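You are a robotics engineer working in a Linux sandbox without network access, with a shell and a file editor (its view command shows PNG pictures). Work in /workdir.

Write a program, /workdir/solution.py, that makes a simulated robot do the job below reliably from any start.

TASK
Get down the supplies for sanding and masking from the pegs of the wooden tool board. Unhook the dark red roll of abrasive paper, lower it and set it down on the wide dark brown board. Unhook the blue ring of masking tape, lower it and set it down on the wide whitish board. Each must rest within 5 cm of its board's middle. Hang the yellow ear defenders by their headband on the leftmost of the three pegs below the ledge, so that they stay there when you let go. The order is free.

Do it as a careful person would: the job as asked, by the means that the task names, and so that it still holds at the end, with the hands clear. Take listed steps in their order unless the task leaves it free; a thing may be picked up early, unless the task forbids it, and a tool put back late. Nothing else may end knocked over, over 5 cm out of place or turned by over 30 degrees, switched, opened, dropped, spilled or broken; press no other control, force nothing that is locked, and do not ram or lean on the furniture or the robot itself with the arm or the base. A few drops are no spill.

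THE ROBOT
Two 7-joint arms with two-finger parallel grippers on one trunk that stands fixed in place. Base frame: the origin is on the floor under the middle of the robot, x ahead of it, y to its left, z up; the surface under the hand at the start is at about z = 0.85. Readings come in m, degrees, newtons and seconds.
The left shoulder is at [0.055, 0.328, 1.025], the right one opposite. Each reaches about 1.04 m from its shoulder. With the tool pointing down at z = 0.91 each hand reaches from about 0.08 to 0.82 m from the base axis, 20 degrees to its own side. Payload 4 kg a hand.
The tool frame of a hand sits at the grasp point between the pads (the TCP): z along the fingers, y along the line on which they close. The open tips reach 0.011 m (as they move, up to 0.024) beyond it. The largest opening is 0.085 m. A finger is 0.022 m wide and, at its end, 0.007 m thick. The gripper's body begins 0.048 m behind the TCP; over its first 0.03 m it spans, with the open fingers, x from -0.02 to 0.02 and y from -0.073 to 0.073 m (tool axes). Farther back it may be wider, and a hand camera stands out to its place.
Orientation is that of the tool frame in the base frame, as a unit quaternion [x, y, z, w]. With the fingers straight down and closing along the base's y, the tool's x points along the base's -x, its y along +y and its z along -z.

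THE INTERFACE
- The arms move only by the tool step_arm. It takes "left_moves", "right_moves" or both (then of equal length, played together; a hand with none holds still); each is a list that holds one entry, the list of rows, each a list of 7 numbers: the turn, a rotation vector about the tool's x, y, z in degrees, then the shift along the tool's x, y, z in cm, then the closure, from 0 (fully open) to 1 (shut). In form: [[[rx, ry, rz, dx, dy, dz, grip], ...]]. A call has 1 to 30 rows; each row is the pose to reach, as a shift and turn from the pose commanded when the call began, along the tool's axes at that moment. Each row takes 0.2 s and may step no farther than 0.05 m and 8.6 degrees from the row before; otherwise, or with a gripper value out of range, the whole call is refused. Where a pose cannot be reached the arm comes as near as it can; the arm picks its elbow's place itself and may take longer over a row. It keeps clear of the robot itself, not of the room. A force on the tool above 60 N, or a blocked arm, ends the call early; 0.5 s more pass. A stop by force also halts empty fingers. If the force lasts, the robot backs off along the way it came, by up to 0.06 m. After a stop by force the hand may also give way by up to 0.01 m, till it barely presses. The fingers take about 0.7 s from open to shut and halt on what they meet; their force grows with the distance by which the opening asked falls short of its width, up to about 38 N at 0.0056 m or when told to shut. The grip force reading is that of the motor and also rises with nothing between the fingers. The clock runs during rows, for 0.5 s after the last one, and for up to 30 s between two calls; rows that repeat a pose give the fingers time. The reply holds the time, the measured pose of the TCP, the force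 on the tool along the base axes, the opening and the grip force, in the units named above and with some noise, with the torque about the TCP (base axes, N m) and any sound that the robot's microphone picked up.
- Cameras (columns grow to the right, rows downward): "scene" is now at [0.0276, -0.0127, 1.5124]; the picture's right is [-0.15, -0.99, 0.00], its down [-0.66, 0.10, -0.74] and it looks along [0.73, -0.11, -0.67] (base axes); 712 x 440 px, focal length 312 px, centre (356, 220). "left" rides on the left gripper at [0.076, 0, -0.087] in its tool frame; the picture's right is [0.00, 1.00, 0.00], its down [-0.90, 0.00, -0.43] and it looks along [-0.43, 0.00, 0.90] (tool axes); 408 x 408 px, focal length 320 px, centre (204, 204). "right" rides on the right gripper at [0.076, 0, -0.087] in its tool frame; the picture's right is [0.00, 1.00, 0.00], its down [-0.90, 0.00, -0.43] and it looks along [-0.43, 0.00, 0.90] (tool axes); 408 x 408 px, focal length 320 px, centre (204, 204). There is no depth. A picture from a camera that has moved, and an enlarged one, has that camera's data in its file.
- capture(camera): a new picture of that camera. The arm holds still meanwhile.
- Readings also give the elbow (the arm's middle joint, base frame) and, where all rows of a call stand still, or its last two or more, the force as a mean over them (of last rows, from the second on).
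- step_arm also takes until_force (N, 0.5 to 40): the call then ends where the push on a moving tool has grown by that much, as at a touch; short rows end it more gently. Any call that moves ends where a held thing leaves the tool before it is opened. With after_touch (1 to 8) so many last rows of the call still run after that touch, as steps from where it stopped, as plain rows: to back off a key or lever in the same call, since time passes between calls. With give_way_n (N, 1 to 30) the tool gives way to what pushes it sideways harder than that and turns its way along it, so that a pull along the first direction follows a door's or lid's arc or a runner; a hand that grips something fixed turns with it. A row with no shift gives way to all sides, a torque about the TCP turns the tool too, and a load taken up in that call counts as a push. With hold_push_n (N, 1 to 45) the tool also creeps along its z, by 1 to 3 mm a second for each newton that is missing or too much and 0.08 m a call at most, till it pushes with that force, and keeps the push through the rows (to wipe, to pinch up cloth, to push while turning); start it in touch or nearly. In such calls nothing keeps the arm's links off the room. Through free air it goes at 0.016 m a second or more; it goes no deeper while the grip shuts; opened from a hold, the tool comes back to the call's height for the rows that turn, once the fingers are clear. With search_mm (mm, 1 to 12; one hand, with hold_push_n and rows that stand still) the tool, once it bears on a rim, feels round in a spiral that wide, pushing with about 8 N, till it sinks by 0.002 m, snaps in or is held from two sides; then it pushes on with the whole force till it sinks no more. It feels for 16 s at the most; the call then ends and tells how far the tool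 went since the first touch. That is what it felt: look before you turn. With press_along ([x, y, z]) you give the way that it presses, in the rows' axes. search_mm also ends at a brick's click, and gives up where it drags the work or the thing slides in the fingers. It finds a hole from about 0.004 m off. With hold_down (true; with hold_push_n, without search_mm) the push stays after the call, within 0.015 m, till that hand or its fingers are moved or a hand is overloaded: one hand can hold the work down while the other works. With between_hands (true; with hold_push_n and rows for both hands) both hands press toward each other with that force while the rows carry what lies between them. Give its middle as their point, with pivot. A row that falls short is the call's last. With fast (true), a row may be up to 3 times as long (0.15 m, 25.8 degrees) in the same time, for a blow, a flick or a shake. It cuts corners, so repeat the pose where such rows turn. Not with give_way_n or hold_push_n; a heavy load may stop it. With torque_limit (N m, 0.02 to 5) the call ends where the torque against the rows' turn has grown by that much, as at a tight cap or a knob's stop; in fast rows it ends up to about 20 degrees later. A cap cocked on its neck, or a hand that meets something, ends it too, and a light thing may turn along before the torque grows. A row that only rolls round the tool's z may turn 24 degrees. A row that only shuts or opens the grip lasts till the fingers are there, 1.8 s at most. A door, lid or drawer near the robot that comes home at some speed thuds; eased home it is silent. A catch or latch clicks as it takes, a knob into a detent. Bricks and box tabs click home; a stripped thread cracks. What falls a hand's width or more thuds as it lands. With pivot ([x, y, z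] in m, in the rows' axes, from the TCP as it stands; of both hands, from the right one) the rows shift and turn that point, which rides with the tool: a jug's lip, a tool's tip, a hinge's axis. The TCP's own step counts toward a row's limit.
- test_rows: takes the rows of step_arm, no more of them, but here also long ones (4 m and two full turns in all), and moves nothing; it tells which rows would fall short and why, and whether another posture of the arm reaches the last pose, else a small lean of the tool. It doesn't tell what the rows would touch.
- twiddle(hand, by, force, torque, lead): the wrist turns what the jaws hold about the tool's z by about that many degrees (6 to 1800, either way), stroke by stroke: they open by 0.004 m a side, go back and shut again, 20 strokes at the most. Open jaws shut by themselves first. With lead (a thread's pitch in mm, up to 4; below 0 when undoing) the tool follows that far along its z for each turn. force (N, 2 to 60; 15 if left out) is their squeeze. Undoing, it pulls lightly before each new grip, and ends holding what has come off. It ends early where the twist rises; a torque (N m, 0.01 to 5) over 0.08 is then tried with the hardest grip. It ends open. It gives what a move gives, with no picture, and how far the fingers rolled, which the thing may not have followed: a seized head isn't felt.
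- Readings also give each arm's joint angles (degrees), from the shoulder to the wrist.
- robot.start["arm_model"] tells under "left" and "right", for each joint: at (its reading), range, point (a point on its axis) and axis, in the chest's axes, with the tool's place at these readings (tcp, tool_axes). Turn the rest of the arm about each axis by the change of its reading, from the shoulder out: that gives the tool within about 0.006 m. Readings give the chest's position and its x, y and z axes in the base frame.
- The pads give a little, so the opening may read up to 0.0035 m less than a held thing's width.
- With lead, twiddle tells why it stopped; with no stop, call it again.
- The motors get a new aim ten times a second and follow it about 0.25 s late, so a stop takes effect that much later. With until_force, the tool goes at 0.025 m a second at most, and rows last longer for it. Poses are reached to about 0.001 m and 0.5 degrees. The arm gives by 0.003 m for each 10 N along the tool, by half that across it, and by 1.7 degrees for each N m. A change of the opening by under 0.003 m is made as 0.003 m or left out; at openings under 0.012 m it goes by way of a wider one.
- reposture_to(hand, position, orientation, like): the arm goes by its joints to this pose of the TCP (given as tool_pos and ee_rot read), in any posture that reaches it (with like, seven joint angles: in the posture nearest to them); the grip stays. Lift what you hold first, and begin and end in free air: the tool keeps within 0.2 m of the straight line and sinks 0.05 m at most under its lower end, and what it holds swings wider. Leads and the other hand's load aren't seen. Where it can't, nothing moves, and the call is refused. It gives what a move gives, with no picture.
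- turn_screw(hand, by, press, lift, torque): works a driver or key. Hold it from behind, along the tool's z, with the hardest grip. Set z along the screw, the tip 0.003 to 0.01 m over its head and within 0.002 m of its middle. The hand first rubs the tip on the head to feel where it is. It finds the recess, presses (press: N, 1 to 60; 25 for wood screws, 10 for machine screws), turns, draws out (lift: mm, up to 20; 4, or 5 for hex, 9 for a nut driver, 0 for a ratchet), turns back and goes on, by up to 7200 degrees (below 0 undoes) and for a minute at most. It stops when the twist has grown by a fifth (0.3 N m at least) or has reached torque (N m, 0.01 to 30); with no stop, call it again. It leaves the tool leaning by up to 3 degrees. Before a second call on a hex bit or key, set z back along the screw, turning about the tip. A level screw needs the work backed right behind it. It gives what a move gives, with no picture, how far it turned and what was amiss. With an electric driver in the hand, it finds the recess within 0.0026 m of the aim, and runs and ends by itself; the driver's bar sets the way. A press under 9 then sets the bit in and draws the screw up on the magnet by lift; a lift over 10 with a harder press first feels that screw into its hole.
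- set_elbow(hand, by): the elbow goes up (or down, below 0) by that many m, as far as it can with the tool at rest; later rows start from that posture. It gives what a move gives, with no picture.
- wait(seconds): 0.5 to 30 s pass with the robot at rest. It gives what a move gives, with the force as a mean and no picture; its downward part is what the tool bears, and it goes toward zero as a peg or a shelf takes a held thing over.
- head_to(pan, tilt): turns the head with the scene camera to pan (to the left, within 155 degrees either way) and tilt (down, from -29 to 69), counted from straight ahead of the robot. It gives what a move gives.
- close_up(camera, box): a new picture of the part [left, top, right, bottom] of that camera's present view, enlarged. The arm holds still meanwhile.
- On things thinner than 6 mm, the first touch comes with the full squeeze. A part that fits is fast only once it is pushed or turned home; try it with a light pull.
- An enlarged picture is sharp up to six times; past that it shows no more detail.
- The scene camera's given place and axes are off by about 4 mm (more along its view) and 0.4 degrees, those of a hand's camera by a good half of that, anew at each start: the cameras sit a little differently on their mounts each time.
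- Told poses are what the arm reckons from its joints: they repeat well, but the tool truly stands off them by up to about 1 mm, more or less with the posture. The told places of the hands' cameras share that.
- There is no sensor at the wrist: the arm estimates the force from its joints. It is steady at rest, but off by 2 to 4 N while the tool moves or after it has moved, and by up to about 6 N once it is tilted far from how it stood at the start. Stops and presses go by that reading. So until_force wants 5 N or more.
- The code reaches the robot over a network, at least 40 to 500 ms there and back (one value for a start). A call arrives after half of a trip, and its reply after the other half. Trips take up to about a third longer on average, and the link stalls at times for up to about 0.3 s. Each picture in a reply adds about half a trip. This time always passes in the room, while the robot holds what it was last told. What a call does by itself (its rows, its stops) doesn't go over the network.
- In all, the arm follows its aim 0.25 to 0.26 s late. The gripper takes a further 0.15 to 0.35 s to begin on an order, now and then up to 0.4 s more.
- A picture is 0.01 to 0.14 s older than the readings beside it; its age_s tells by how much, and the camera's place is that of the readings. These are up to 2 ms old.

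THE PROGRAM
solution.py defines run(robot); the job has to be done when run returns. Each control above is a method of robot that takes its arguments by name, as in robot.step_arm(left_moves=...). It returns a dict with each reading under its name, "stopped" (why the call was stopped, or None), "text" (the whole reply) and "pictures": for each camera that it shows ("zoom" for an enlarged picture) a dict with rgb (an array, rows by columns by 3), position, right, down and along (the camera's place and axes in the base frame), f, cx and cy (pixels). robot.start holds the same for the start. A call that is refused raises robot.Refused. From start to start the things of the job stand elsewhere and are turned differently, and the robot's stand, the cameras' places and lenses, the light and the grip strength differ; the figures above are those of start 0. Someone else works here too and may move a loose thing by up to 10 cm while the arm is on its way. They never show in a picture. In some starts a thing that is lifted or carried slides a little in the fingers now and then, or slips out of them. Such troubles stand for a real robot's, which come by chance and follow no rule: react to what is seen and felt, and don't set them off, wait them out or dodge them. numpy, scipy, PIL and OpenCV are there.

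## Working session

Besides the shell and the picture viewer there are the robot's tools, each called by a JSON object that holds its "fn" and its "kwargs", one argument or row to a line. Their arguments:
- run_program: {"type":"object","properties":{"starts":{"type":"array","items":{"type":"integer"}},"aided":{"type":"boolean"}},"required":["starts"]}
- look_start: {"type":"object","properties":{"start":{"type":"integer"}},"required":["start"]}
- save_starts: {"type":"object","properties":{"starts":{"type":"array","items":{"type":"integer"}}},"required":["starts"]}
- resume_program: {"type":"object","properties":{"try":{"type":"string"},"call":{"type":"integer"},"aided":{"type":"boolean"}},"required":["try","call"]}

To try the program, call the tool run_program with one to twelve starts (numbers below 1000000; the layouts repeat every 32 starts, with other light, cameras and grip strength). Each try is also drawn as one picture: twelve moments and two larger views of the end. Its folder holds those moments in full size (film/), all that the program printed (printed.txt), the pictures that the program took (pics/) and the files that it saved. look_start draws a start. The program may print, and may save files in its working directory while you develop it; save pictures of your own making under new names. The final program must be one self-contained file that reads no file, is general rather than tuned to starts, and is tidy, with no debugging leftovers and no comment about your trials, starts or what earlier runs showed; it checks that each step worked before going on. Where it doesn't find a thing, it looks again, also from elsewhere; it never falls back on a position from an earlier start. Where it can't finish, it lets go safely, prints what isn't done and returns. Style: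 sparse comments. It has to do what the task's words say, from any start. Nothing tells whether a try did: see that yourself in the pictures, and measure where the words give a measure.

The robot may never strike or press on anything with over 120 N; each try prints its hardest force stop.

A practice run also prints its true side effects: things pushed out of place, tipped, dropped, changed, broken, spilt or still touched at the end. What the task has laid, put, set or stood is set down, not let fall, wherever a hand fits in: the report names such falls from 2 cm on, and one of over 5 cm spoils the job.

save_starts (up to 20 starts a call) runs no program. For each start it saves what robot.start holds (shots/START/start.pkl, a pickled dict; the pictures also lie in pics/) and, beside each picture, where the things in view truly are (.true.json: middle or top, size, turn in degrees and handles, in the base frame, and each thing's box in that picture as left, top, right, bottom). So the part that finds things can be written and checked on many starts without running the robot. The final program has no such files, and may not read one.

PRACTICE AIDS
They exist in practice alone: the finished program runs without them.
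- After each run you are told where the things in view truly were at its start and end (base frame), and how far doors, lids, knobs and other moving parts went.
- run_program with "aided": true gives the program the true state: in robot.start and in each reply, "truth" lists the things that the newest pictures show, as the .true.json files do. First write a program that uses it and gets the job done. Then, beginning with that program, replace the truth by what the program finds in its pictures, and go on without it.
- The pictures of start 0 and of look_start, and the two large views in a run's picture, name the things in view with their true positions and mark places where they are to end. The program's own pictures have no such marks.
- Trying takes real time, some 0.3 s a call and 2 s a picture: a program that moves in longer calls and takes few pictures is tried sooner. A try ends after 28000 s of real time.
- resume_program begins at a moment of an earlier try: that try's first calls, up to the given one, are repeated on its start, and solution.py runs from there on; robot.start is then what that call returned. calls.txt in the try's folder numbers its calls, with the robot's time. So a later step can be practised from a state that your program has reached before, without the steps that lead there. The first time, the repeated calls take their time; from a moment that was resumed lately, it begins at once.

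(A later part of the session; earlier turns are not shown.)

{"fn": "run_program", "kwargs": {
  "starts": [99,97,98,101,102,103,104,105,106,107,108,109]
}}

```text
start 99: the program ran to its end; ended at 277 s after 132 calls; force stops 0; side effects: none; picture: runs/023_start99/film.png
truly, at the start (base frame, m): abrasive roll middle [0.92, -0.25, 1.207], turned -78.0 degrees; walnut board middle [0.394, -0.369, 0.861], turned 3.0 degrees; masking tape middle [0.922, 0.0, 1.194], turned -103.0 degrees; ash board middle [0.384, -0.16, 0.86], turned 16.0 degrees; ear defenders middle [0.384, 0.121, 0.891], turned -169.0 degrees; left peg top [0.96, 0.0, 1.229], turned -90.0 degrees; walnut offcut middle [0.33, 0.32, 0.862], turned -90.0 degrees; walnut block middle [0.43, 0.38, 0.867], turned -96.0 degrees; drill guard middle [0.602, 0.502, 1.189], turned to 0.0 degrees (shut 0.0, open 100.0); ash offcut middle [0.265, 0.29, 0.862], turned -60.0 degrees; drill chuck middle [0.65, 0.5, 1.192], turned to 0.0 degrees (shut 0.0, open 360.0); ash block middle [0.45, 0.52, 0.867], turned -82.0 degrees; left dowel middle [0.57, 0.2, 0.898], slid to 0.0 (shut 0.0, open 0.014); drill quill middle [0.65, 0.5, 1.284], slid to -0.0 (shut 0.0, open 0.06); dowelled rail middle [0.57, 0.13, 0.87], turned -90.0 degrees; drill feed lever middle [0.674, 0.422, 1.376], turned to -0.0 degrees (shut 0.0, open 100.0)
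truly, at the end (base frame, m): abrasive roll middle [0.395, -0.371, 0.89], turned 172.0 degrees; walnut board middle [0.394, -0.369, 0.861], turned 3.0 degrees; masking tape middle [0.388, -0.161, 0.882], turned -154.0 degrees; ash board middle [0.384, -0.16, 0.86], turned 16.0 degrees; ear defenders middle [0.941, -0.002, 1.144], turned -86.0 degrees; left peg top [0.96, 0.0, 1.229], turned -90.0 degrees; drill guard middle [0.602, 0.502, 1.189], turned to 0.0 degrees (shut 0.0, open 100.0); walnut offcut middle [0.33, 0.32, 0.862], turned -90.0 degrees; ash offcut middle [0.265, 0.29, 0.862], turned -60.0 degrees; walnut block middle [0.43, 0.38, 0.867], turned -96.0 degrees; ash block middle [0.45, 0.52, 0.867], turned -82.0 degrees; drill chuck middle [0.65, 0.5, 1.192], turned to 0.0 degrees (shut 0.0, open 360.0); drill quill middle [0.65, 0.5, 1.284], slid to -0.0 (shut 0.0, open 0.06); drill feed lever middle [0.674, 0.422, 1.376], turned to -0.0 degrees (shut 0.0, open 100.0)
truly, parts that move: drill guard turns from 0 (shut) to 100 (open) degrees: 0 at the start, 0 to 0 on the way, 0 at the end; drill chuck turns from 0 (shut) to 360 (open) degrees: 0 at the start, 0 to 0 on the way, 0 at the end; left dowel slides from 0 (shut) to 14 (open) mm: 0 at the start, 0 to 0 on the way, 0 at the end; drill quill slides from 0 (shut) to 60 (open) mm: -0 at the start, -0 to -0 on the way, -0 at the end; drill feed lever turns from 0 (shut) to 100 (open) degrees: -0 at the start, -0 to -0 on the way, -0 at the end; middle bench drawer slides from 0 (shut) to 360 (open) mm: 0 at the start, 0 to 0 on the way, 0 at the end; left bench drawer slides from 0 (shut) to 360 (open) mm: 0 at the start, 0 to 0 on the way, 0 at the end
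ear defenders onto the leftmost peg: they have turned too far in the fingers
All done.

start 97: the program ran to its end; ended at 200 s after 104 calls; force stops 0; side effects: none; picture: runs/023_start97/film.png
truly, at the start (base frame, m): abrasive roll middle [0.92, -0.05, 1.207], turned -78.0 degrees; walnut board middle [0.409, -0.167, 0.861], turned -48.0 degrees; masking tape middle [0.922, 0.2, 1.194], turned -103.0 degrees; ash board middle [0.404, 0.073, 0.86], turned -173.0 degrees; ear defenders middle [0.322, 0.284, 0.891], turned 148.0 degrees; left peg top [0.96, 0.2, 1.229], turned -90.0 degrees; left dowel middle [0.57, 0.4, 0.898], slid to 0.0 (shut 0.0, open 0.014); right dowel middle [0.57, 0.26, 0.898], slid to 0.0 (shut 0.0, open 0.014); dowelled rail middle [0.57, 0.33, 0.87], turned -90.0 degrees; ash offcut middle [0.265, 0.49, 0.862], turned -60.0 degrees; walnut offcut middle [0.33, 0.52, 0.862], turned -90.0 degrees; oak rail middle [0.52, -0.5, 0.865], turned -97.0 degrees; walnut block middle [0.43, 0.58, 0.867], turned -96.0 degrees; glue brush middle [0.62, -0.48, 0.857], turned -90.0 degrees; wooden mallet middle [0.7, 0.31, 0.88], turned -87.0 degrees; glue pot middle [0.7, -0.44, 0.873], turned -90.0 degrees
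truly, at the end (base frame, m): abrasive roll middle [0.411, -0.168, 0.89], turned -62.0 degrees; walnut board middle [0.409, -0.167, 0.861], turned -48.0 degrees; masking tape middle [0.403, 0.069, 0.882], turned -170.0 degrees; ash board middle [0.404, 0.073, 0.86], turned -173.0 degrees; ear defenders middle [0.938, 0.201, 1.144], turned -94.0 degrees; left peg top [0.96, 0.2, 1.229], turned -90.0 degrees; ash offcut middle [0.265, 0.49, 0.862], turned -60.0 degrees; walnut offcut middle [0.33, 0.52, 0.862], turned -90.0 degrees; walnut block middle [0.43, 0.58, 0.867], turned -96.0 degrees; oak rail middle [0.52, -0.5, 0.865], turned -97.0 degrees; drill guard middle [0.602, 0.702, 1.189], turned to 0.0 degrees (shut 0.0, open 100.0); drill stop button middle [0.584, 0.684, 1.325], slid to -0.0 (shut 0.0, open 0.004); drill start button middle [0.584, 0.716, 1.325], slid to -0.0 (shut 0.0, open 0.004); dowelled rail middle [0.57, 0.33, 0.87], turned -90.0 degrees
truly, parts that move: left dowel slides from 0 (shut) to 14 (open) mm: 0 at the start, 0 to 0 on the way, 0 at the end; right dowel slides from 0 (shut) to 14 (open) mm: 0 at the start, 0 to 0 on the way, 0 at the end; drill guard turns from 0 (shut) to 100 (open) degrees: 0 at the start, 0 to 0 on the way, 0 at the end; drill stop button slides from 0 (shut) to 4 (open) mm: -0 at the start, -0 to -0 on the way, -0 at the end; drill start button slides from 0 (shut) to 4 (open) mm: -0 at the start, -0 to -0 on the way, -0 at the end; middle bench drawer slides from 0 (shut) to 360 (open) mm: 0 at the start, 0 to 0 on the way, 0 at the end; left bench drawer slides from 0 (shut) to 360 (open) mm: 0 at the start, 0 to 0 on the way, 0 at the end; drill feed lever turns from 0 (shut) to 100 (open) degrees: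 -0 at the start, -0 to -0 on the way, -0 at the end
All done.

start 98: the program ran to its end; ended at 206 s after 100 calls; force stops 0; side effects: none; picture: runs/023_start98/film.png
truly, at the start (base frame, m): abrasive roll middle [0.92, 0.05, 1.207], turned -78.0 degrees; walnut board middle [0.391, -0.124, 0.861], turned 35.0 degrees; masking tape middle [0.922, 0.3, 1.194], turned -103.0 degrees; ash board middle [0.55, 0.13, 0.86], turned -96.0 degrees; ear defenders middle [0.324, 0.146, 0.891], turned 158.0 degrees; left peg top [0.96, 0.3, 1.229], turned -90.0 degrees; right dowel middle [0.57, 0.36, 0.898], slid to 0.0 (shut 0.0, open 0.014); oak rail middle [0.52, -0.4, 0.865], turned -97.0 degrees; dowelled rail middle [0.57, 0.43, 0.87], turned -90.0 degrees; glue brush middle [0.62, -0.38, 0.857], turned -90.0 degrees; ash offcut middle [0.265, 0.59, 0.862], turned -60.0 degrees; walnut offcut middle [0.33, 0.62, 0.862], turned -90.0 degrees; wood shaving middle [0.49, -0.6, 0.852], turned -128.0 degrees; wooden mallet middle [0.7, 0.41, 0.88], turned -87.0 degrees; glue pot middle [0.7, -0.34, 0.873], turned -90.0 degrees; sanding block middle [0.68, 0.15, 0.865], turned -73.0 degrees
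truly, at the end (base frame, m): abrasive roll middle [0.395, -0.126, 0.89], turned -157.0 degrees; walnut board middle [0.391, -0.124, 0.861], turned 35.0 degrees; masking tape middle [0.551, 0.131, 0.882], turned -87.0 degrees; ash board middle [0.55, 0.13, 0.86], turned -96.0 degrees; ear defenders middle [0.932, 0.299, 1.145], turned -92.0 degrees; left peg top [0.96, 0.3, 1.229], turned -90.0 degrees; ash offcut middle [0.265, 0.59, 0.862], turned -60.0 degrees; walnut offcut middle [0.33, 0.62, 0.862], turned -90.0 degrees; oak rail middle [0.52, -0.4, 0.865], turned -97.0 degrees; walnut block middle [0.43, 0.68, 0.867], turned -96.0 degrees; dowelled rail middle [0.57, 0.43, 0.87], turned -90.0 degrees
truly, parts that move: right dowel slides from 0 (shut) to 14 (open) mm: 0 at the start, 0 to 0 on the way, 0 at the end; middle bench drawer slides from 0 (shut) to 360 (open) mm: 0 at the start, 0 to 0 on the way, 0 at the end
All done.

start 101: the program ran to its end; ended at 202 s after 100 calls; force stops 0; side effects: none; picture: runs/023_start101/film.png
truly, at the start (base frame, m): abrasive roll middle [0.92, -0.35, 1.207], turned -78.0 degrees; walnut board middle [0.502, -0.569, 0.861], turned 8.0 degrees; masking tape middle [0.922, -0.1, 1.194], turned -103.0 degrees; ash board middle [0.55, -0.27, 0.86], turned -96.0 degrees; ear defenders middle [0.324, -0.156, 0.891], turned -30.0 degrees; left peg top [0.96, -0.1, 1.229], turned -90.0 degrees; walnut block middle [0.43, 0.28, 0.867], turned -96.0 degrees; ash block middle [0.45, 0.42, 0.867], turned -82.0 degrees; walnut offcut middle [0.33, 0.22, 0.862], turned -90.0 degrees; ash offcut middle [0.265, 0.19, 0.862], turned -60.0 degrees; left dowel middle [0.57, 0.1, 0.898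], slid to 0.0 (shut 0.0, open 0.014); sanding block middle [0.68, -0.25, 0.865], turned -73.0 degrees; right dowel middle [0.57, -0.04, 0.898], slid to 0.0 (shut 0.0, open 0.014); felt polishing block middle [0.7, -0.42, 0.871], turned -57.0 degrees; dowelled rail middle [0.57, 0.03, 0.87], turned -90.0 degrees
truly, at the end (base frame, m): abrasive roll middle [0.504, -0.57, 0.89], turned 179.0 degrees; walnut board middle [0.502, -0.569, 0.861], turned 9.0 degrees; masking tape middle [0.548, -0.27, 0.882], turned -82.0 degrees; ash board middle [0.55, -0.27, 0.86], turned -96.0 degrees; ear defenders middle [0.933, -0.101, 1.145], turned -91.0 degrees; left peg top [0.96, -0.1, 1.229], turned -90.0 degrees; ash block middle [0.45, 0.42, 0.867], turned -82.0 degrees; walnut block middle [0.43, 0.28, 0.867], turned -96.0 degrees; walnut offcut middle [0.33, 0.22, 0.862], turned -90.0 degrees; ash offcut middle [0.265, 0.19, 0.862], turned -60.0 degrees
truly, parts that move: left dowel slides from 0 (shut) to 14 (open) mm: 0 at the start, 0 to 0 on the way, 0 at the end; right dowel slides from 0 (shut) to 14 (open) mm: 0 at the start, 0 to 0 on the way, 0 at the end; middle bench drawer slides from 0 (shut) to 360 (open) mm: 0 at the start, 0 to 0 on the way, 0 at the end; left bench drawer slides from 0 (shut) to 360 (open) mm: 0 at the start, 0 to 0 on the way, 0 at the end
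All done.

start 102: the program ran to its end; ended at 215 s after 103 calls; force stops 0; side effects: none; picture: runs/023_start102/film.png
truly, at the start (base frame, m): abrasive roll middle [0.92, -0.25, 1.207], turned -78.0 degrees; walnut board middle [0.483, -0.413, 0.861], turned -13.0 degrees; masking tape middle [0.922, 0.0, 1.194], turned -103.0 degrees; ash board middle [0.55, -0.17, 0.86], turned -96.0 degrees; ear defenders middle [0.35, -0.239, 0.891], turned 91.0 degrees; left peg top [0.96, 0.0, 1.229], turned -90.0 degrees; walnut offcut middle [0.33, 0.32, 0.862], turned -90.0 degrees; walnut block middle [0.43, 0.38, 0.867], turned -96.0 degrees; drill guard middle [0.602, 0.502, 1.189], turned to 0.0 degrees (shut 0.0, open 100.0); ash offcut middle [0.265, 0.29, 0.862], turned -60.0 degrees; drill chuck middle [0.65, 0.5, 1.192], turned to 0.0 degrees (shut 0.0, open 360.0); ash block middle [0.45, 0.52, 0.867], turned -82.0 degrees; left dowel middle [0.57, 0.2, 0.898], slid to 0.0 (shut 0.0, open 0.014); dowelled rail middle [0.57, 0.13, 0.87], turned -90.0 degrees; drill feed lever middle [0.674, 0.422, 1.376], turned to -0.0 degrees (shut 0.0, open 100.0); felt polishing block middle [0.7, -0.32, 0.871], turned -57.0 degrees
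truly, at the end (base frame, m): abrasive roll middle [0.483, -0.409, 0.89], turned -22.0 degrees; walnut board middle [0.483, -0.413, 0.861], turned -13.0 degrees; masking tape middle [0.549, -0.173, 0.882], turned -92.0 degrees; ash board middle [0.55, -0.17, 0.86], turned -96.0 degrees; ear defenders middle [0.94, 0.002, 1.143], turned -101.0 degrees; left peg top [0.96, 0.0, 1.229], turned -90.0 degrees; drill guard middle [0.602, 0.502, 1.189], turned to 0.0 degrees (shut 0.0, open 100.0); walnut offcut middle [0.33, 0.32, 0.862], turned -90.0 degrees; ash offcut middle [0.265, 0.29, 0.862], turned -60.0 degrees; walnut block middle [0.43, 0.38, 0.867], turned -96.0 degrees; ash block middle [0.45, 0.52, 0.867], turned -82.0 degrees; drill chuck middle [0.65, 0.5, 1.192], turned to 0.0 degrees (shut 0.0, open 360.0); drill feed lever middle [0.674, 0.422, 1.376], turned to -0.0 degrees (shut 0.0, open 100.0)
truly, parts that move: drill guard turns from 0 (shut) to 100 (open) degrees: 0 at the start, 0 to 0 on the way, 0 at the end; drill chuck turns from 0 (shut) to 360 (open) degrees: 0 at the start, 0 to 0 on the way, 0 at the end; left dowel slides from 0 (shut) to 14 (open) mm: 0 at the start, 0 to 0 on the way, 0 at the end; drill feed lever turns from 0 (shut) to 100 (open) degrees: -0 at the start, -0 to -0 on the way, -0 at the end; middle bench drawer slides from 0 (shut) to 360 (open) mm: 0 at the start, 0 to 0 on the way, 0 at the end
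All done.

start 103: the program ran to its end; ended at 231 s after 101 calls; force stops 0; side effects: none; picture: runs/023_start103/film.png
truly, at the start (base frame, m): abrasive roll middle [0.92, -0.15, 1.207], turned -78.0 degrees; walnut board middle [0.425, -0.356, 0.861], turned 147.0 degrees; masking tape middle [0.922, 0.1, 1.194], turned -103.0 degrees; ash board middle [0.55, -0.07, 0.86], turned -96.0 degrees; ear defenders middle [0.336, 0.089, 0.891], turned -136.0 degrees; left peg top [0.96, 0.1, 1.229], turned -90.0 degrees; walnut offcut middle [0.33, 0.42, 0.862], turned -90.0 degrees; ash offcut middle [0.265, 0.39, 0.862], turned -60.0 degrees; walnut block middle [0.43, 0.48, 0.867], turned -96.0 degrees; left dowel middle [0.57, 0.3, 0.898], slid to 0.0 (shut 0.0, open 0.014); dowelled rail middle [0.57, 0.23, 0.87], turned -90.0 degrees; right dowel middle [0.57, 0.16, 0.898], slid to 0.0 (shut 0.0, open 0.014); drill guard middle [0.602, 0.602, 1.189], turned to 0.0 degrees (shut 0.0, open 100.0); ash block middle [0.45, 0.62, 0.867], turned -82.0 degrees; oak rail middle [0.52, -0.6, 0.865], turned -97.0 degrees; drill feed lever middle [0.674, 0.522, 1.376], turned to -0.0 degrees (shut 0.0, open 100.0)
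truly, at the end (base frame, m): abrasive roll middle [0.425, -0.355, 0.89], turned -47.0 degrees; walnut board middle [0.425, -0.356, 0.861], turned 147.0 degrees; masking tape middle [0.552, -0.069, 0.882], turned -86.0 degrees; ash board middle [0.55, -0.07, 0.86], turned -96.0 degrees; ear defenders middle [0.941, 0.101, 1.143], turned -95.0 degrees; left peg top [0.96, 0.1, 1.229], turned -90.0 degrees; ash offcut middle [0.265, 0.39, 0.862], turned -60.0 degrees; walnut offcut middle [0.33, 0.42, 0.862], turned -90.0 degrees; walnut block middle [0.43, 0.48, 0.867], turned -96.0 degrees; drill guard middle [0.602, 0.602, 1.189], turned to 0.0 degrees (shut 0.0, open 100.0); ash block middle [0.45, 0.62, 0.867], turned -82.0 degrees; drill chuck middle [0.65, 0.6, 1.192], turned to 0.0 degrees (shut 0.0, open 360.0); drill quill middle [0.65, 0.6, 1.284], slid to -0.0 (shut 0.0, open 0.06); oak rail middle [0.52, -0.6, 0.865], turned -97.0 degrees; left dowel middle [0.57, 0.3, 0.898], slid to 0.0 (shut 0.0, open 0.014)
truly, parts that move: left dowel slides from 0 (shut) to 14 (open) mm: 0 at the start, 0 to 0 on the way, 0 at the end; right dowel slides from 0 (shut) to 14 (open) mm: 0 at the start, 0 to 0 on the way, 0 at the end; drill guard turns from 0 (shut) to 100 (open) degrees: 0 at the start, 0 to 0 on the way, 0 at the end; drill feed lever turns from 0 (shut) to 100 (open) degrees: -0 at the start, -0 to -0 on the way, -0 at the end; middle bench drawer slides from 0 (shut) to 360 (open) mm: 0 at the start, 0 to 0 on the way, 0 at the end; drill chuck turns from 0 (shut) to 360 (open) degrees: 0 at the start, 0 to 0 on the way, 0 at the end; drill quill slides from 0 (shut) to 60 (open) mm: -0 at the start, -0 to -0 on the way, -0 at the end
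All done.

start 104: the program ran to its end; ended at 209 s after 100 calls; force stops 0; side effects: none; picture: runs/023_start104/film.png
truly, at the start (base frame, m): abrasive roll middle [0.92, -0.25, 1.207], turned -78.0 degrees; walnut board middle [0.461, -0.42, 0.861], turned 8.0 degrees; masking tape middle [0.922, 0.0, 1.194], turned -103.0 degrees; ash board middle [0.55, -0.17, 0.86], turned -96.0 degrees; ear defenders middle [0.403, 0.115, 0.891], turned -122.0 degrees; left peg top [0.96, 0.0, 1.229], turned -90.0 degrees; walnut offcut middle [0.33, 0.32, 0.862], turned -90.0 degrees; walnut block middle [0.43, 0.38, 0.867], turned -96.0 degrees; drill guard middle [0.602, 0.502, 1.189], turned to 0.0 degrees (shut 0.0, open 100.0); ash offcut middle [0.265, 0.29, 0.862], turned -60.0 degrees; drill chuck middle [0.65, 0.5, 1.192], turned to 0.0 degrees (shut 0.0, open 360.0); ash block middle [0.45, 0.52, 0.867], turned -82.0 degrees; left dowel middle [0.57, 0.2, 0.898], slid to 0.0 (shut 0.0, open 0.014); drill quill middle [0.65, 0.5, 1.284], slid to -0.0 (shut 0.0, open 0.06); dowelled rail middle [0.57, 0.13, 0.87], turned -90.0 degrees; drill feed lever middle [0.674, 0.422, 1.376], turned to -0.0 degrees (shut 0.0, open 100.0)
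truly, at the end (base frame, m): abrasive roll middle [0.463, -0.421, 0.89], turned 175.0 degrees; walnut board middle [0.461, -0.42, 0.861], turned 8.0 degrees; masking tape middle [0.552, -0.168, 0.882], turned -82.0 degrees; ash board middle [0.55, -0.17, 0.86], turned -96.0 degrees; ear defenders middle [0.935, -0.001, 1.144], turned -83.0 degrees; left peg top [0.96, 0.0, 1.229], turned -90.0 degrees; drill guard middle [0.602, 0.502, 1.189], turned to 0.0 degrees (shut 0.0, open 100.0); walnut offcut middle [0.33, 0.32, 0.862], turned -90.0 degrees; ash offcut middle [0.265, 0.29, 0.862], turned -60.0 degrees; walnut block middle [0.43, 0.38, 0.867], turned -96.0 degrees; ash block middle [0.45, 0.52, 0.867], turned -82.0 degrees; drill chuck middle [0.65, 0.5, 1.192], turned to 0.0 degrees (shut 0.0, open 360.0); drill quill middle [0.65, 0.5, 1.284], slid to -0.0 (shut 0.0, open 0.06); drill feed lever middle [0.674, 0.422, 1.376], turned to -0.0 degrees (shut 0.0, open 100.0)
truly, parts that move: drill guard turns from 0 (shut) to 100 (open) degrees: 0 at the start, 0 to 0 on the way, 0 at the end; drill chuck turns from 0 (shut) to 360 (open) degrees: 0 at the start, 0 to 0 on the way, 0 at the end; left dowel slides from 0 (shut) to 14 (open) mm: 0 at the start, 0 to 0 on the way, 0 at the end; drill quill slides from 0 (shut) to 60 (open) mm: -0 at the start, -0 to -0 on the way, -0 at the end; drill feed lever turns from 0 (shut) to 100 (open) degrees: -0 at the start, -0 to -0 on the way, -0 at the end; middle bench drawer slides from 0 (shut) to 360 (open) mm: 0 at the start, 0 to 0 on the way, 0 at the end; left bench drawer slides from 0 (shut) to 360 (open) mm: 0 at the start, 0 to 0 on the way, 0 at the end; right dowel slides from 0 (shut) to 14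 (open) mm: 0 at the start, 0 to 0 on the way, 0 at the end
All done.

start 105: the program ran to its end; ended at 236 s after 117 calls; force stops 0; side effects: none; picture: runs/023_start105/film.png
truly, at the start (base frame, m): abrasive roll middle [0.92, 0.0, 1.207], turned -78.0 degrees; walnut board middle [0.459, -0.192, 0.861], turned 77.0 degrees; masking tape middle [0.922, 0.25, 1.194], turned -103.0 degrees; ash board middle [0.507, 0.106, 0.86], turned -80.0 degrees; ear defenders middle [0.307, 0.265, 0.891], turned -19.0 degrees; left peg top [0.96, 0.25, 1.229], turned -90.0 degrees; right dowel middle [0.57, 0.31, 0.898], slid to 0.0 (shut 0.0, open 0.014); oak rail middle [0.52, -0.45, 0.865], turned -97.0 degrees; left dowel middle [0.57, 0.45, 0.898], slid to 0.0 (shut 0.0, open 0.014); dowelled rail middle [0.57, 0.38, 0.87], turned -90.0 degrees; ash offcut middle [0.265, 0.54, 0.862], turned -60.0 degrees; walnut offcut middle [0.33, 0.57, 0.862], turned -90.0 degrees; glue brush middle [0.62, -0.43, 0.857], turned -90.0 degrees; walnut block middle [0.43, 0.63, 0.867], turned -96.0 degrees; wooden mallet middle [0.7, 0.36, 0.88], turned -87.0 degrees; glue pot middle [0.7, -0.39, 0.873], turned -90.0 degrees
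truly, at the end (base frame, m): abrasive roll middle [0.461, -0.192, 0.89], turned -114.0 degrees; walnut board middle [0.459, -0.192, 0.861], turned 77.0 degrees; masking tape middle [0.509, 0.103, 0.882], turned -68.0 degrees; ash board middle [0.507, 0.106, 0.86], turned -80.0 degrees; ear defenders middle [0.935, 0.251, 1.144], turned -90.0 degrees; left peg top [0.96, 0.25, 1.229], turned -90.0 degrees; ash offcut middle [0.265, 0.54, 0.862], turned -60.0 degrees; walnut offcut middle [0.33, 0.57, 0.862], turned -90.0 degrees; walnut block middle [0.43, 0.63, 0.867], turned -96.0 degrees; oak rail middle [0.52, -0.45, 0.865], turned -97.0 degrees; dowelled rail middle [0.57, 0.38, 0.87], turned -90.0 degrees; wood shaving middle [0.49, -0.65, 0.852], turned -128.0 degrees
truly, parts that move: right dowel slides from 0 (shut) to 14 (open) mm: 0 at the start, 0 to 0 on the way, 0 at the end; left dowel slides from 0 (shut) to 14 (open) mm: 0 at the start, 0 to 0 on the way, 0 at the end; middle bench drawer slides from 0 (shut) to 360 (open) mm: 0 at the start, 0 to 0 on the way, 0 at the end; left bench drawer slides from 0 (shut) to 360 (open) mm: 0 at the start, 0 to 0 on the way, 0 at the end; drill feed lever turns from 0 (shut) to 100 (open) degrees: -0 at the start, -0 to -0 on the way, -0 at the end
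ear defenders onto the leftmost peg: it is no longer where it was
All done.

start 106: the program ran to its end; ended at 199 s after 101 calls; force stops 0; side effects: none; picture: runs/023_start106/film.png
truly, at the start (base frame, m): abrasive roll middle [0.97, -0.1, 1.207], turned -78.0 degrees; walnut board middle [0.478, -0.264, 0.861], turned -178.0 degrees; masking tape middle [0.972, 0.15, 1.194], turned -103.0 degrees; ash board middle [0.598, -0.035, 0.86], turned 88.0 degrees; ear defenders middle [0.373, 0.115, 0.891], turned 104.0 degrees; left peg top [1.01, 0.15, 1.229], turned -90.0 degrees; ash offcut middle [0.315, 0.44, 0.862], turned -60.0 degrees; walnut offcut middle [0.38, 0.47, 0.862], turned -90.0 degrees; left dowel middle [0.62, 0.35, 0.898], slid to 0.0 (shut 0.0, open 0.014); walnut block middle [0.48, 0.53, 0.867], turned -96.0 degrees; right dowel middle [0.62, 0.21, 0.898], slid to 0.0 (shut 0.0, open 0.014); dowelled rail middle [0.62, 0.28, 0.87], turned -90.0 degrees; oak rail middle [0.57, -0.55, 0.865], turned -97.0 degrees; drill guard middle [0.652, 0.652, 1.189], turned to 0.0 degrees (shut 0.0, open 100.0); ash block middle [0.5, 0.67, 0.867], turned -82.0 degrees; left bench drawer middle [0.479, 0.365, 0.695], slid to 0.0 (shut 0.0, open 0.36)
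truly, at the end (base frame, m): abrasive roll middle [0.481, -0.263, 0.89], turned -15.0 degrees; walnut board middle [0.478, -0.264, 0.861], turned -178.0 degrees; masking tape middle [0.597, -0.03, 0.882], turned -89.0 degrees; ash board middle [0.598, -0.035, 0.86], turned 89.0 degrees; ear defenders middle [0.993, 0.151, 1.142], turned -96.0 degrees; left peg top [1.01, 0.15, 1.229], turned -90.0 degrees; ash offcut middle [0.315, 0.44, 0.862], turned -60.0 degrees; walnut offcut middle [0.38, 0.47, 0.862], turned -90.0 degrees; walnut block middle [0.48, 0.53, 0.867], turned -96.0 degrees; drill guard middle [0.652, 0.652, 1.189], turned to 0.0 degrees (shut 0.0, open 100.0); drill stop button middle [0.634, 0.634, 1.325], slid to -0.0 (shut 0.0, open 0.004); oak rail middle [0.57, -0.55, 0.865], turned -97.0 degrees; ash block middle [0.5, 0.67, 0.867], turned -82.0 degrees; drill start button middle [0.634, 0.666, 1.325], slid to -0.0 (shut 0.0, open 0.004)
truly, parts that move: left dowel slides from 0 (shut) to 14 (open) mm: 0 at the start, 0 to 0 on the way, 0 at the end; right dowel slides from 0 (shut) to 14 (open) mm: 0 at the start, 0 to 0 on the way, 0 at the end; drill guard turns from 0 (shut) to 100 (open) degrees: 0 at the start, 0 to 0 on the way, 0 at the end; left bench drawer slides from 0 (shut) to 360 (open) mm: 0 at the start, 0 to 0 on the way, 0 at the end; drill stop button slides from 0 (shut) to 4 (open) mm: -0 at the start, -0 to -0 on the way, -0 at the end; drill start button slides from 0 (shut) to 4 (open) mm: -0 at the start, -0 to -0 on the way, -0 at the end; drill chuck turns from 0 (shut) to 360 (open) degrees: 0 at the start, 0 to 0 on the way, 0 at the end; drill feed lever turns from 0 (shut) to 100 (open) degrees: -0 at the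 start, -0 to -0 on the way, -0 at the end
All done.

start 107: the program ran to its end; ended at 216 s after 100 calls; force stops 0; side effects: none; picture: runs/023_start107/film.png
truly, at the start (base frame, m): abrasive roll middle [0.92, -0.05, 1.207], turned -78.0 degrees; walnut board middle [0.369, -0.182, 0.861], turned -82.0 degrees; masking tape middle [0.922, 0.2, 1.194], turned -103.0 degrees; ash board middle [0.55, 0.03, 0.86], turned -96.0 degrees; ear defenders middle [0.336, 0.067, 0.891], turned 102.0 degrees; left peg top [0.96, 0.2, 1.229], turned -90.0 degrees; left dowel middle [0.57, 0.4, 0.898], slid to 0.0 (shut 0.0, open 0.014); right dowel middle [0.57, 0.26, 0.898], slid to 0.0 (shut 0.0, open 0.014); dowelled rail middle [0.57, 0.33, 0.87], turned -90.0 degrees; ash offcut middle [0.265, 0.49, 0.862], turned -60.0 degrees; walnut offcut middle [0.33, 0.52, 0.862], turned -90.0 degrees; oak rail middle [0.52, -0.5, 0.865], turned -97.0 degrees; walnut block middle [0.43, 0.58, 0.867], turned -96.0 degrees; glue brush middle [0.62, -0.48, 0.857], turned -90.0 degrees; wooden mallet middle [0.7, 0.31, 0.88], turned -87.0 degrees; glue pot middle [0.7, -0.44, 0.873], turned -90.0 degrees
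truly, at the end (base frame, m): abrasive roll middle [0.368, -0.185, 0.89], turned -94.0 degrees; walnut board middle [0.369, -0.182, 0.861], turned -82.0 degrees; masking tape middle [0.551, 0.033, 0.882], turned -91.0 degrees; ash board middle [0.55, 0.03, 0.86], turned -96.0 degrees; ear defenders middle [0.938, 0.2, 1.144], turned -97.0 degrees; left peg top [0.96, 0.2, 1.229], turned -90.0 degrees; ash offcut middle [0.265, 0.49, 0.862], turned -60.0 degrees; walnut offcut middle [0.33, 0.52, 0.862], turned -90.0 degrees; walnut block middle [0.43, 0.58, 0.867], turned -96.0 degrees; oak rail middle [0.52, -0.5, 0.865], turned -97.0 degrees; left dowel middle [0.57, 0.4, 0.898], slid to 0.0 (shut 0.0, open 0.014); dowelled rail middle [0.57, 0.33, 0.87], turned -90.0 degrees
truly, parts that move: left dowel slides from 0 (shut) to 14 (open) mm: 0 at the start, 0 to 0 on the way, 0 at the end; right dowel slides from 0 (shut) to 14 (open) mm: 0 at the start, 0 to 0 on the way, 0 at the end; left bench drawer slides from 0 (shut) to 360 (open) mm: 0 at the start, 0 to 0 on the way, 0 at the end; middle bench drawer slides from 0 (shut) to 360 (open) mm: 0 at the start, 0 to 0 on the way, 0 at the end
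All done.

start 108: the program ran to its end; ended at 296 s after 128 calls; force stops 0; side effects: none; picture: runs/023_start108/film.png
truly, at the start (base frame, m): abrasive roll middle [0.97, 0.0, 1.207], turned -78.0 degrees; walnut board middle [0.417, -0.225, 0.861], turned 19.0 degrees; masking tape middle [0.972, 0.25, 1.194], turned -103.0 degrees; ash board middle [0.519, 0.05, 0.86], turned 168.0 degrees; ear defenders middle [0.443, 0.294, 0.891], turned -99.0 degrees; left peg top [1.01, 0.25, 1.229], turned -90.0 degrees; right dowel middle [0.62, 0.31, 0.898], slid to 0.0 (shut 0.0, open 0.014); ash offcut middle [0.315, 0.54, 0.862], turned -60.0 degrees; oak rail middle [0.57, -0.45, 0.865], turned -97.0 degrees; walnut offcut middle [0.38, 0.57, 0.862], turned -90.0 degrees; left dowel middle [0.62, 0.45, 0.898], slid to 0.0 (shut 0.0, open 0.014); dowelled rail middle [0.62, 0.38, 0.87], turned -90.0 degrees; walnut block middle [0.48, 0.63, 0.867], turned -96.0 degrees; glue brush middle [0.67, -0.43, 0.857], turned -90.0 degrees
truly, at the end (base frame, m): abrasive roll middle [0.418, -0.224, 0.89], turned 7.0 degrees; walnut board middle [0.417, -0.225, 0.861], turned 19.0 degrees; masking tape middle [0.52, 0.049, 0.882], turned -177.0 degrees; ash board middle [0.519, 0.05, 0.86], turned 168.0 degrees; ear defenders middle [0.983, 0.25, 1.144], turned -92.0 degrees; left peg top [1.01, 0.25, 1.229], turned -90.0 degrees; ash offcut middle [0.315, 0.54, 0.862], turned -60.0 degrees; walnut offcut middle [0.38, 0.57, 0.862], turned -90.0 degrees; walnut block middle [0.48, 0.63, 0.867], turned -96.0 degrees; oak rail middle [0.57, -0.45, 0.865], turned -97.0 degrees
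truly, parts that move: right dowel slides from 0 (shut) to 14 (open) mm: 0 at the start, 0 to 0 on the way, 0 at the end; left dowel slides from 0 (shut) to 14 (open) mm: 0 at the start, 0 to 0 on the way, 0 at the end; middle bench drawer slides from 0 (shut) to 360 (open) mm: 0 at the start, 0 to 0 on the way, 0 at the end; left bench drawer slides from 0 (shut) to 360 (open) mm: 0 at the start, 0 to 0 on the way, 0 at the end
ear defenders onto the leftmost peg: it is no longer where it was
All done.

start 109: the program ran to its end; ended at 214 s after 100 calls; force stops 0; side effects: none; picture: runs/023_start109/film.png
truly, at the start (base frame, m): abrasive roll middle [0.92, -0.05, 1.207], turned -78.0 degrees; walnut board middle [0.331, -0.304, 0.861], turned 70.0 degrees; masking tape middle [0.922, 0.2, 1.194], turned -103.0 degrees; ash board middle [0.538, 0.062, 0.86], turned -96.0 degrees; ear defenders middle [0.308, 0.21, 0.891], turned -179.0 degrees; left peg top [0.96, 0.2, 1.229], turned -90.0 degrees; left dowel middle [0.57, 0.4, 0.898], slid to 0.0 (shut 0.0, open 0.014); right dowel middle [0.57, 0.26, 0.898], slid to 0.0 (shut 0.0, open 0.014); dowelled rail middle [0.57, 0.33, 0.87], turned -90.0 degrees; ash offcut middle [0.265, 0.49, 0.862], turned -60.0 degrees; walnut offcut middle [0.33, 0.52, 0.862], turned -90.0 degrees; oak rail middle [0.52, -0.5, 0.865], turned -97.0 degrees; walnut block middle [0.43, 0.58, 0.867], turned -96.0 degrees; glue brush middle [0.62, -0.48, 0.857], turned -90.0 degrees; wooden mallet middle [0.7, 0.31, 0.88], turned -87.0 degrees; glue pot middle [0.7, -0.44, 0.873], turned -90.0 degrees
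truly, at the end (base frame, m): abrasive roll middle [0.335, -0.304, 0.89], turned -124.0 degrees; walnut board middle [0.331, -0.304, 0.861], turned 70.0 degrees; masking tape middle [0.538, 0.061, 0.882], turned -91.0 degrees; ash board middle [0.538, 0.062, 0.86], turned -96.0 degrees; ear defenders middle [0.935, 0.2, 1.144], turned -97.0 degrees; left peg top [0.96, 0.2, 1.229], turned -90.0 degrees; ash offcut middle [0.265, 0.49, 0.862], turned -60.0 degrees; walnut offcut middle [0.33, 0.52, 0.862], turned -90.0 degrees; walnut block middle [0.43, 0.58, 0.867], turned -96.0 degrees; oak rail middle [0.52, -0.5, 0.865], turned -97.0 degrees; left dowel middle [0.57, 0.4, 0.898], slid to 0.0 (shut 0.0, open 0.014); drill guard middle [0.602, 0.702, 1.189], turned to 0.0 degrees (shut 0.0, open 100.0); dowelled rail middle [0.57, 0.33, 0.87], turned -90.0 degrees
truly, parts that move: left dowel slides from 0 (shut) to 14 (open) mm: 0 at the start, 0 to 0 on the way, 0 at the end; right dowel slides from 0 (shut) to 14 (open) mm: 0 at the start, 0 to 0 on the way, 0 at the end; drill guard turns from 0 (shut) to 100 (open) degrees: 0 at the start, 0 to 0 on the way, 0 at the end; drill chuck turns from 0 (shut) to 360 (open) degrees: 0 at the start, 0 to 0 on the way, 0 at the end; drill feed lever turns from 0 (shut) to 100 (open) degrees: -0 at the start, -0 to -0 on the way, -0 at the end; drill quill slides from 0 (shut) to 60 (open) mm: -0 at the start, -0 to -0 on the way, -0 at the end; middle bench drawer slides from 0 (shut) to 360 (open) mm: 0 at the start, 0 to 0 on the way, 0 at the end; left bench drawer slides from 0 (shut) to 360 (open) mm: 0 at the start, 0 to 0 on the way, 0 at the end
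All done.
```

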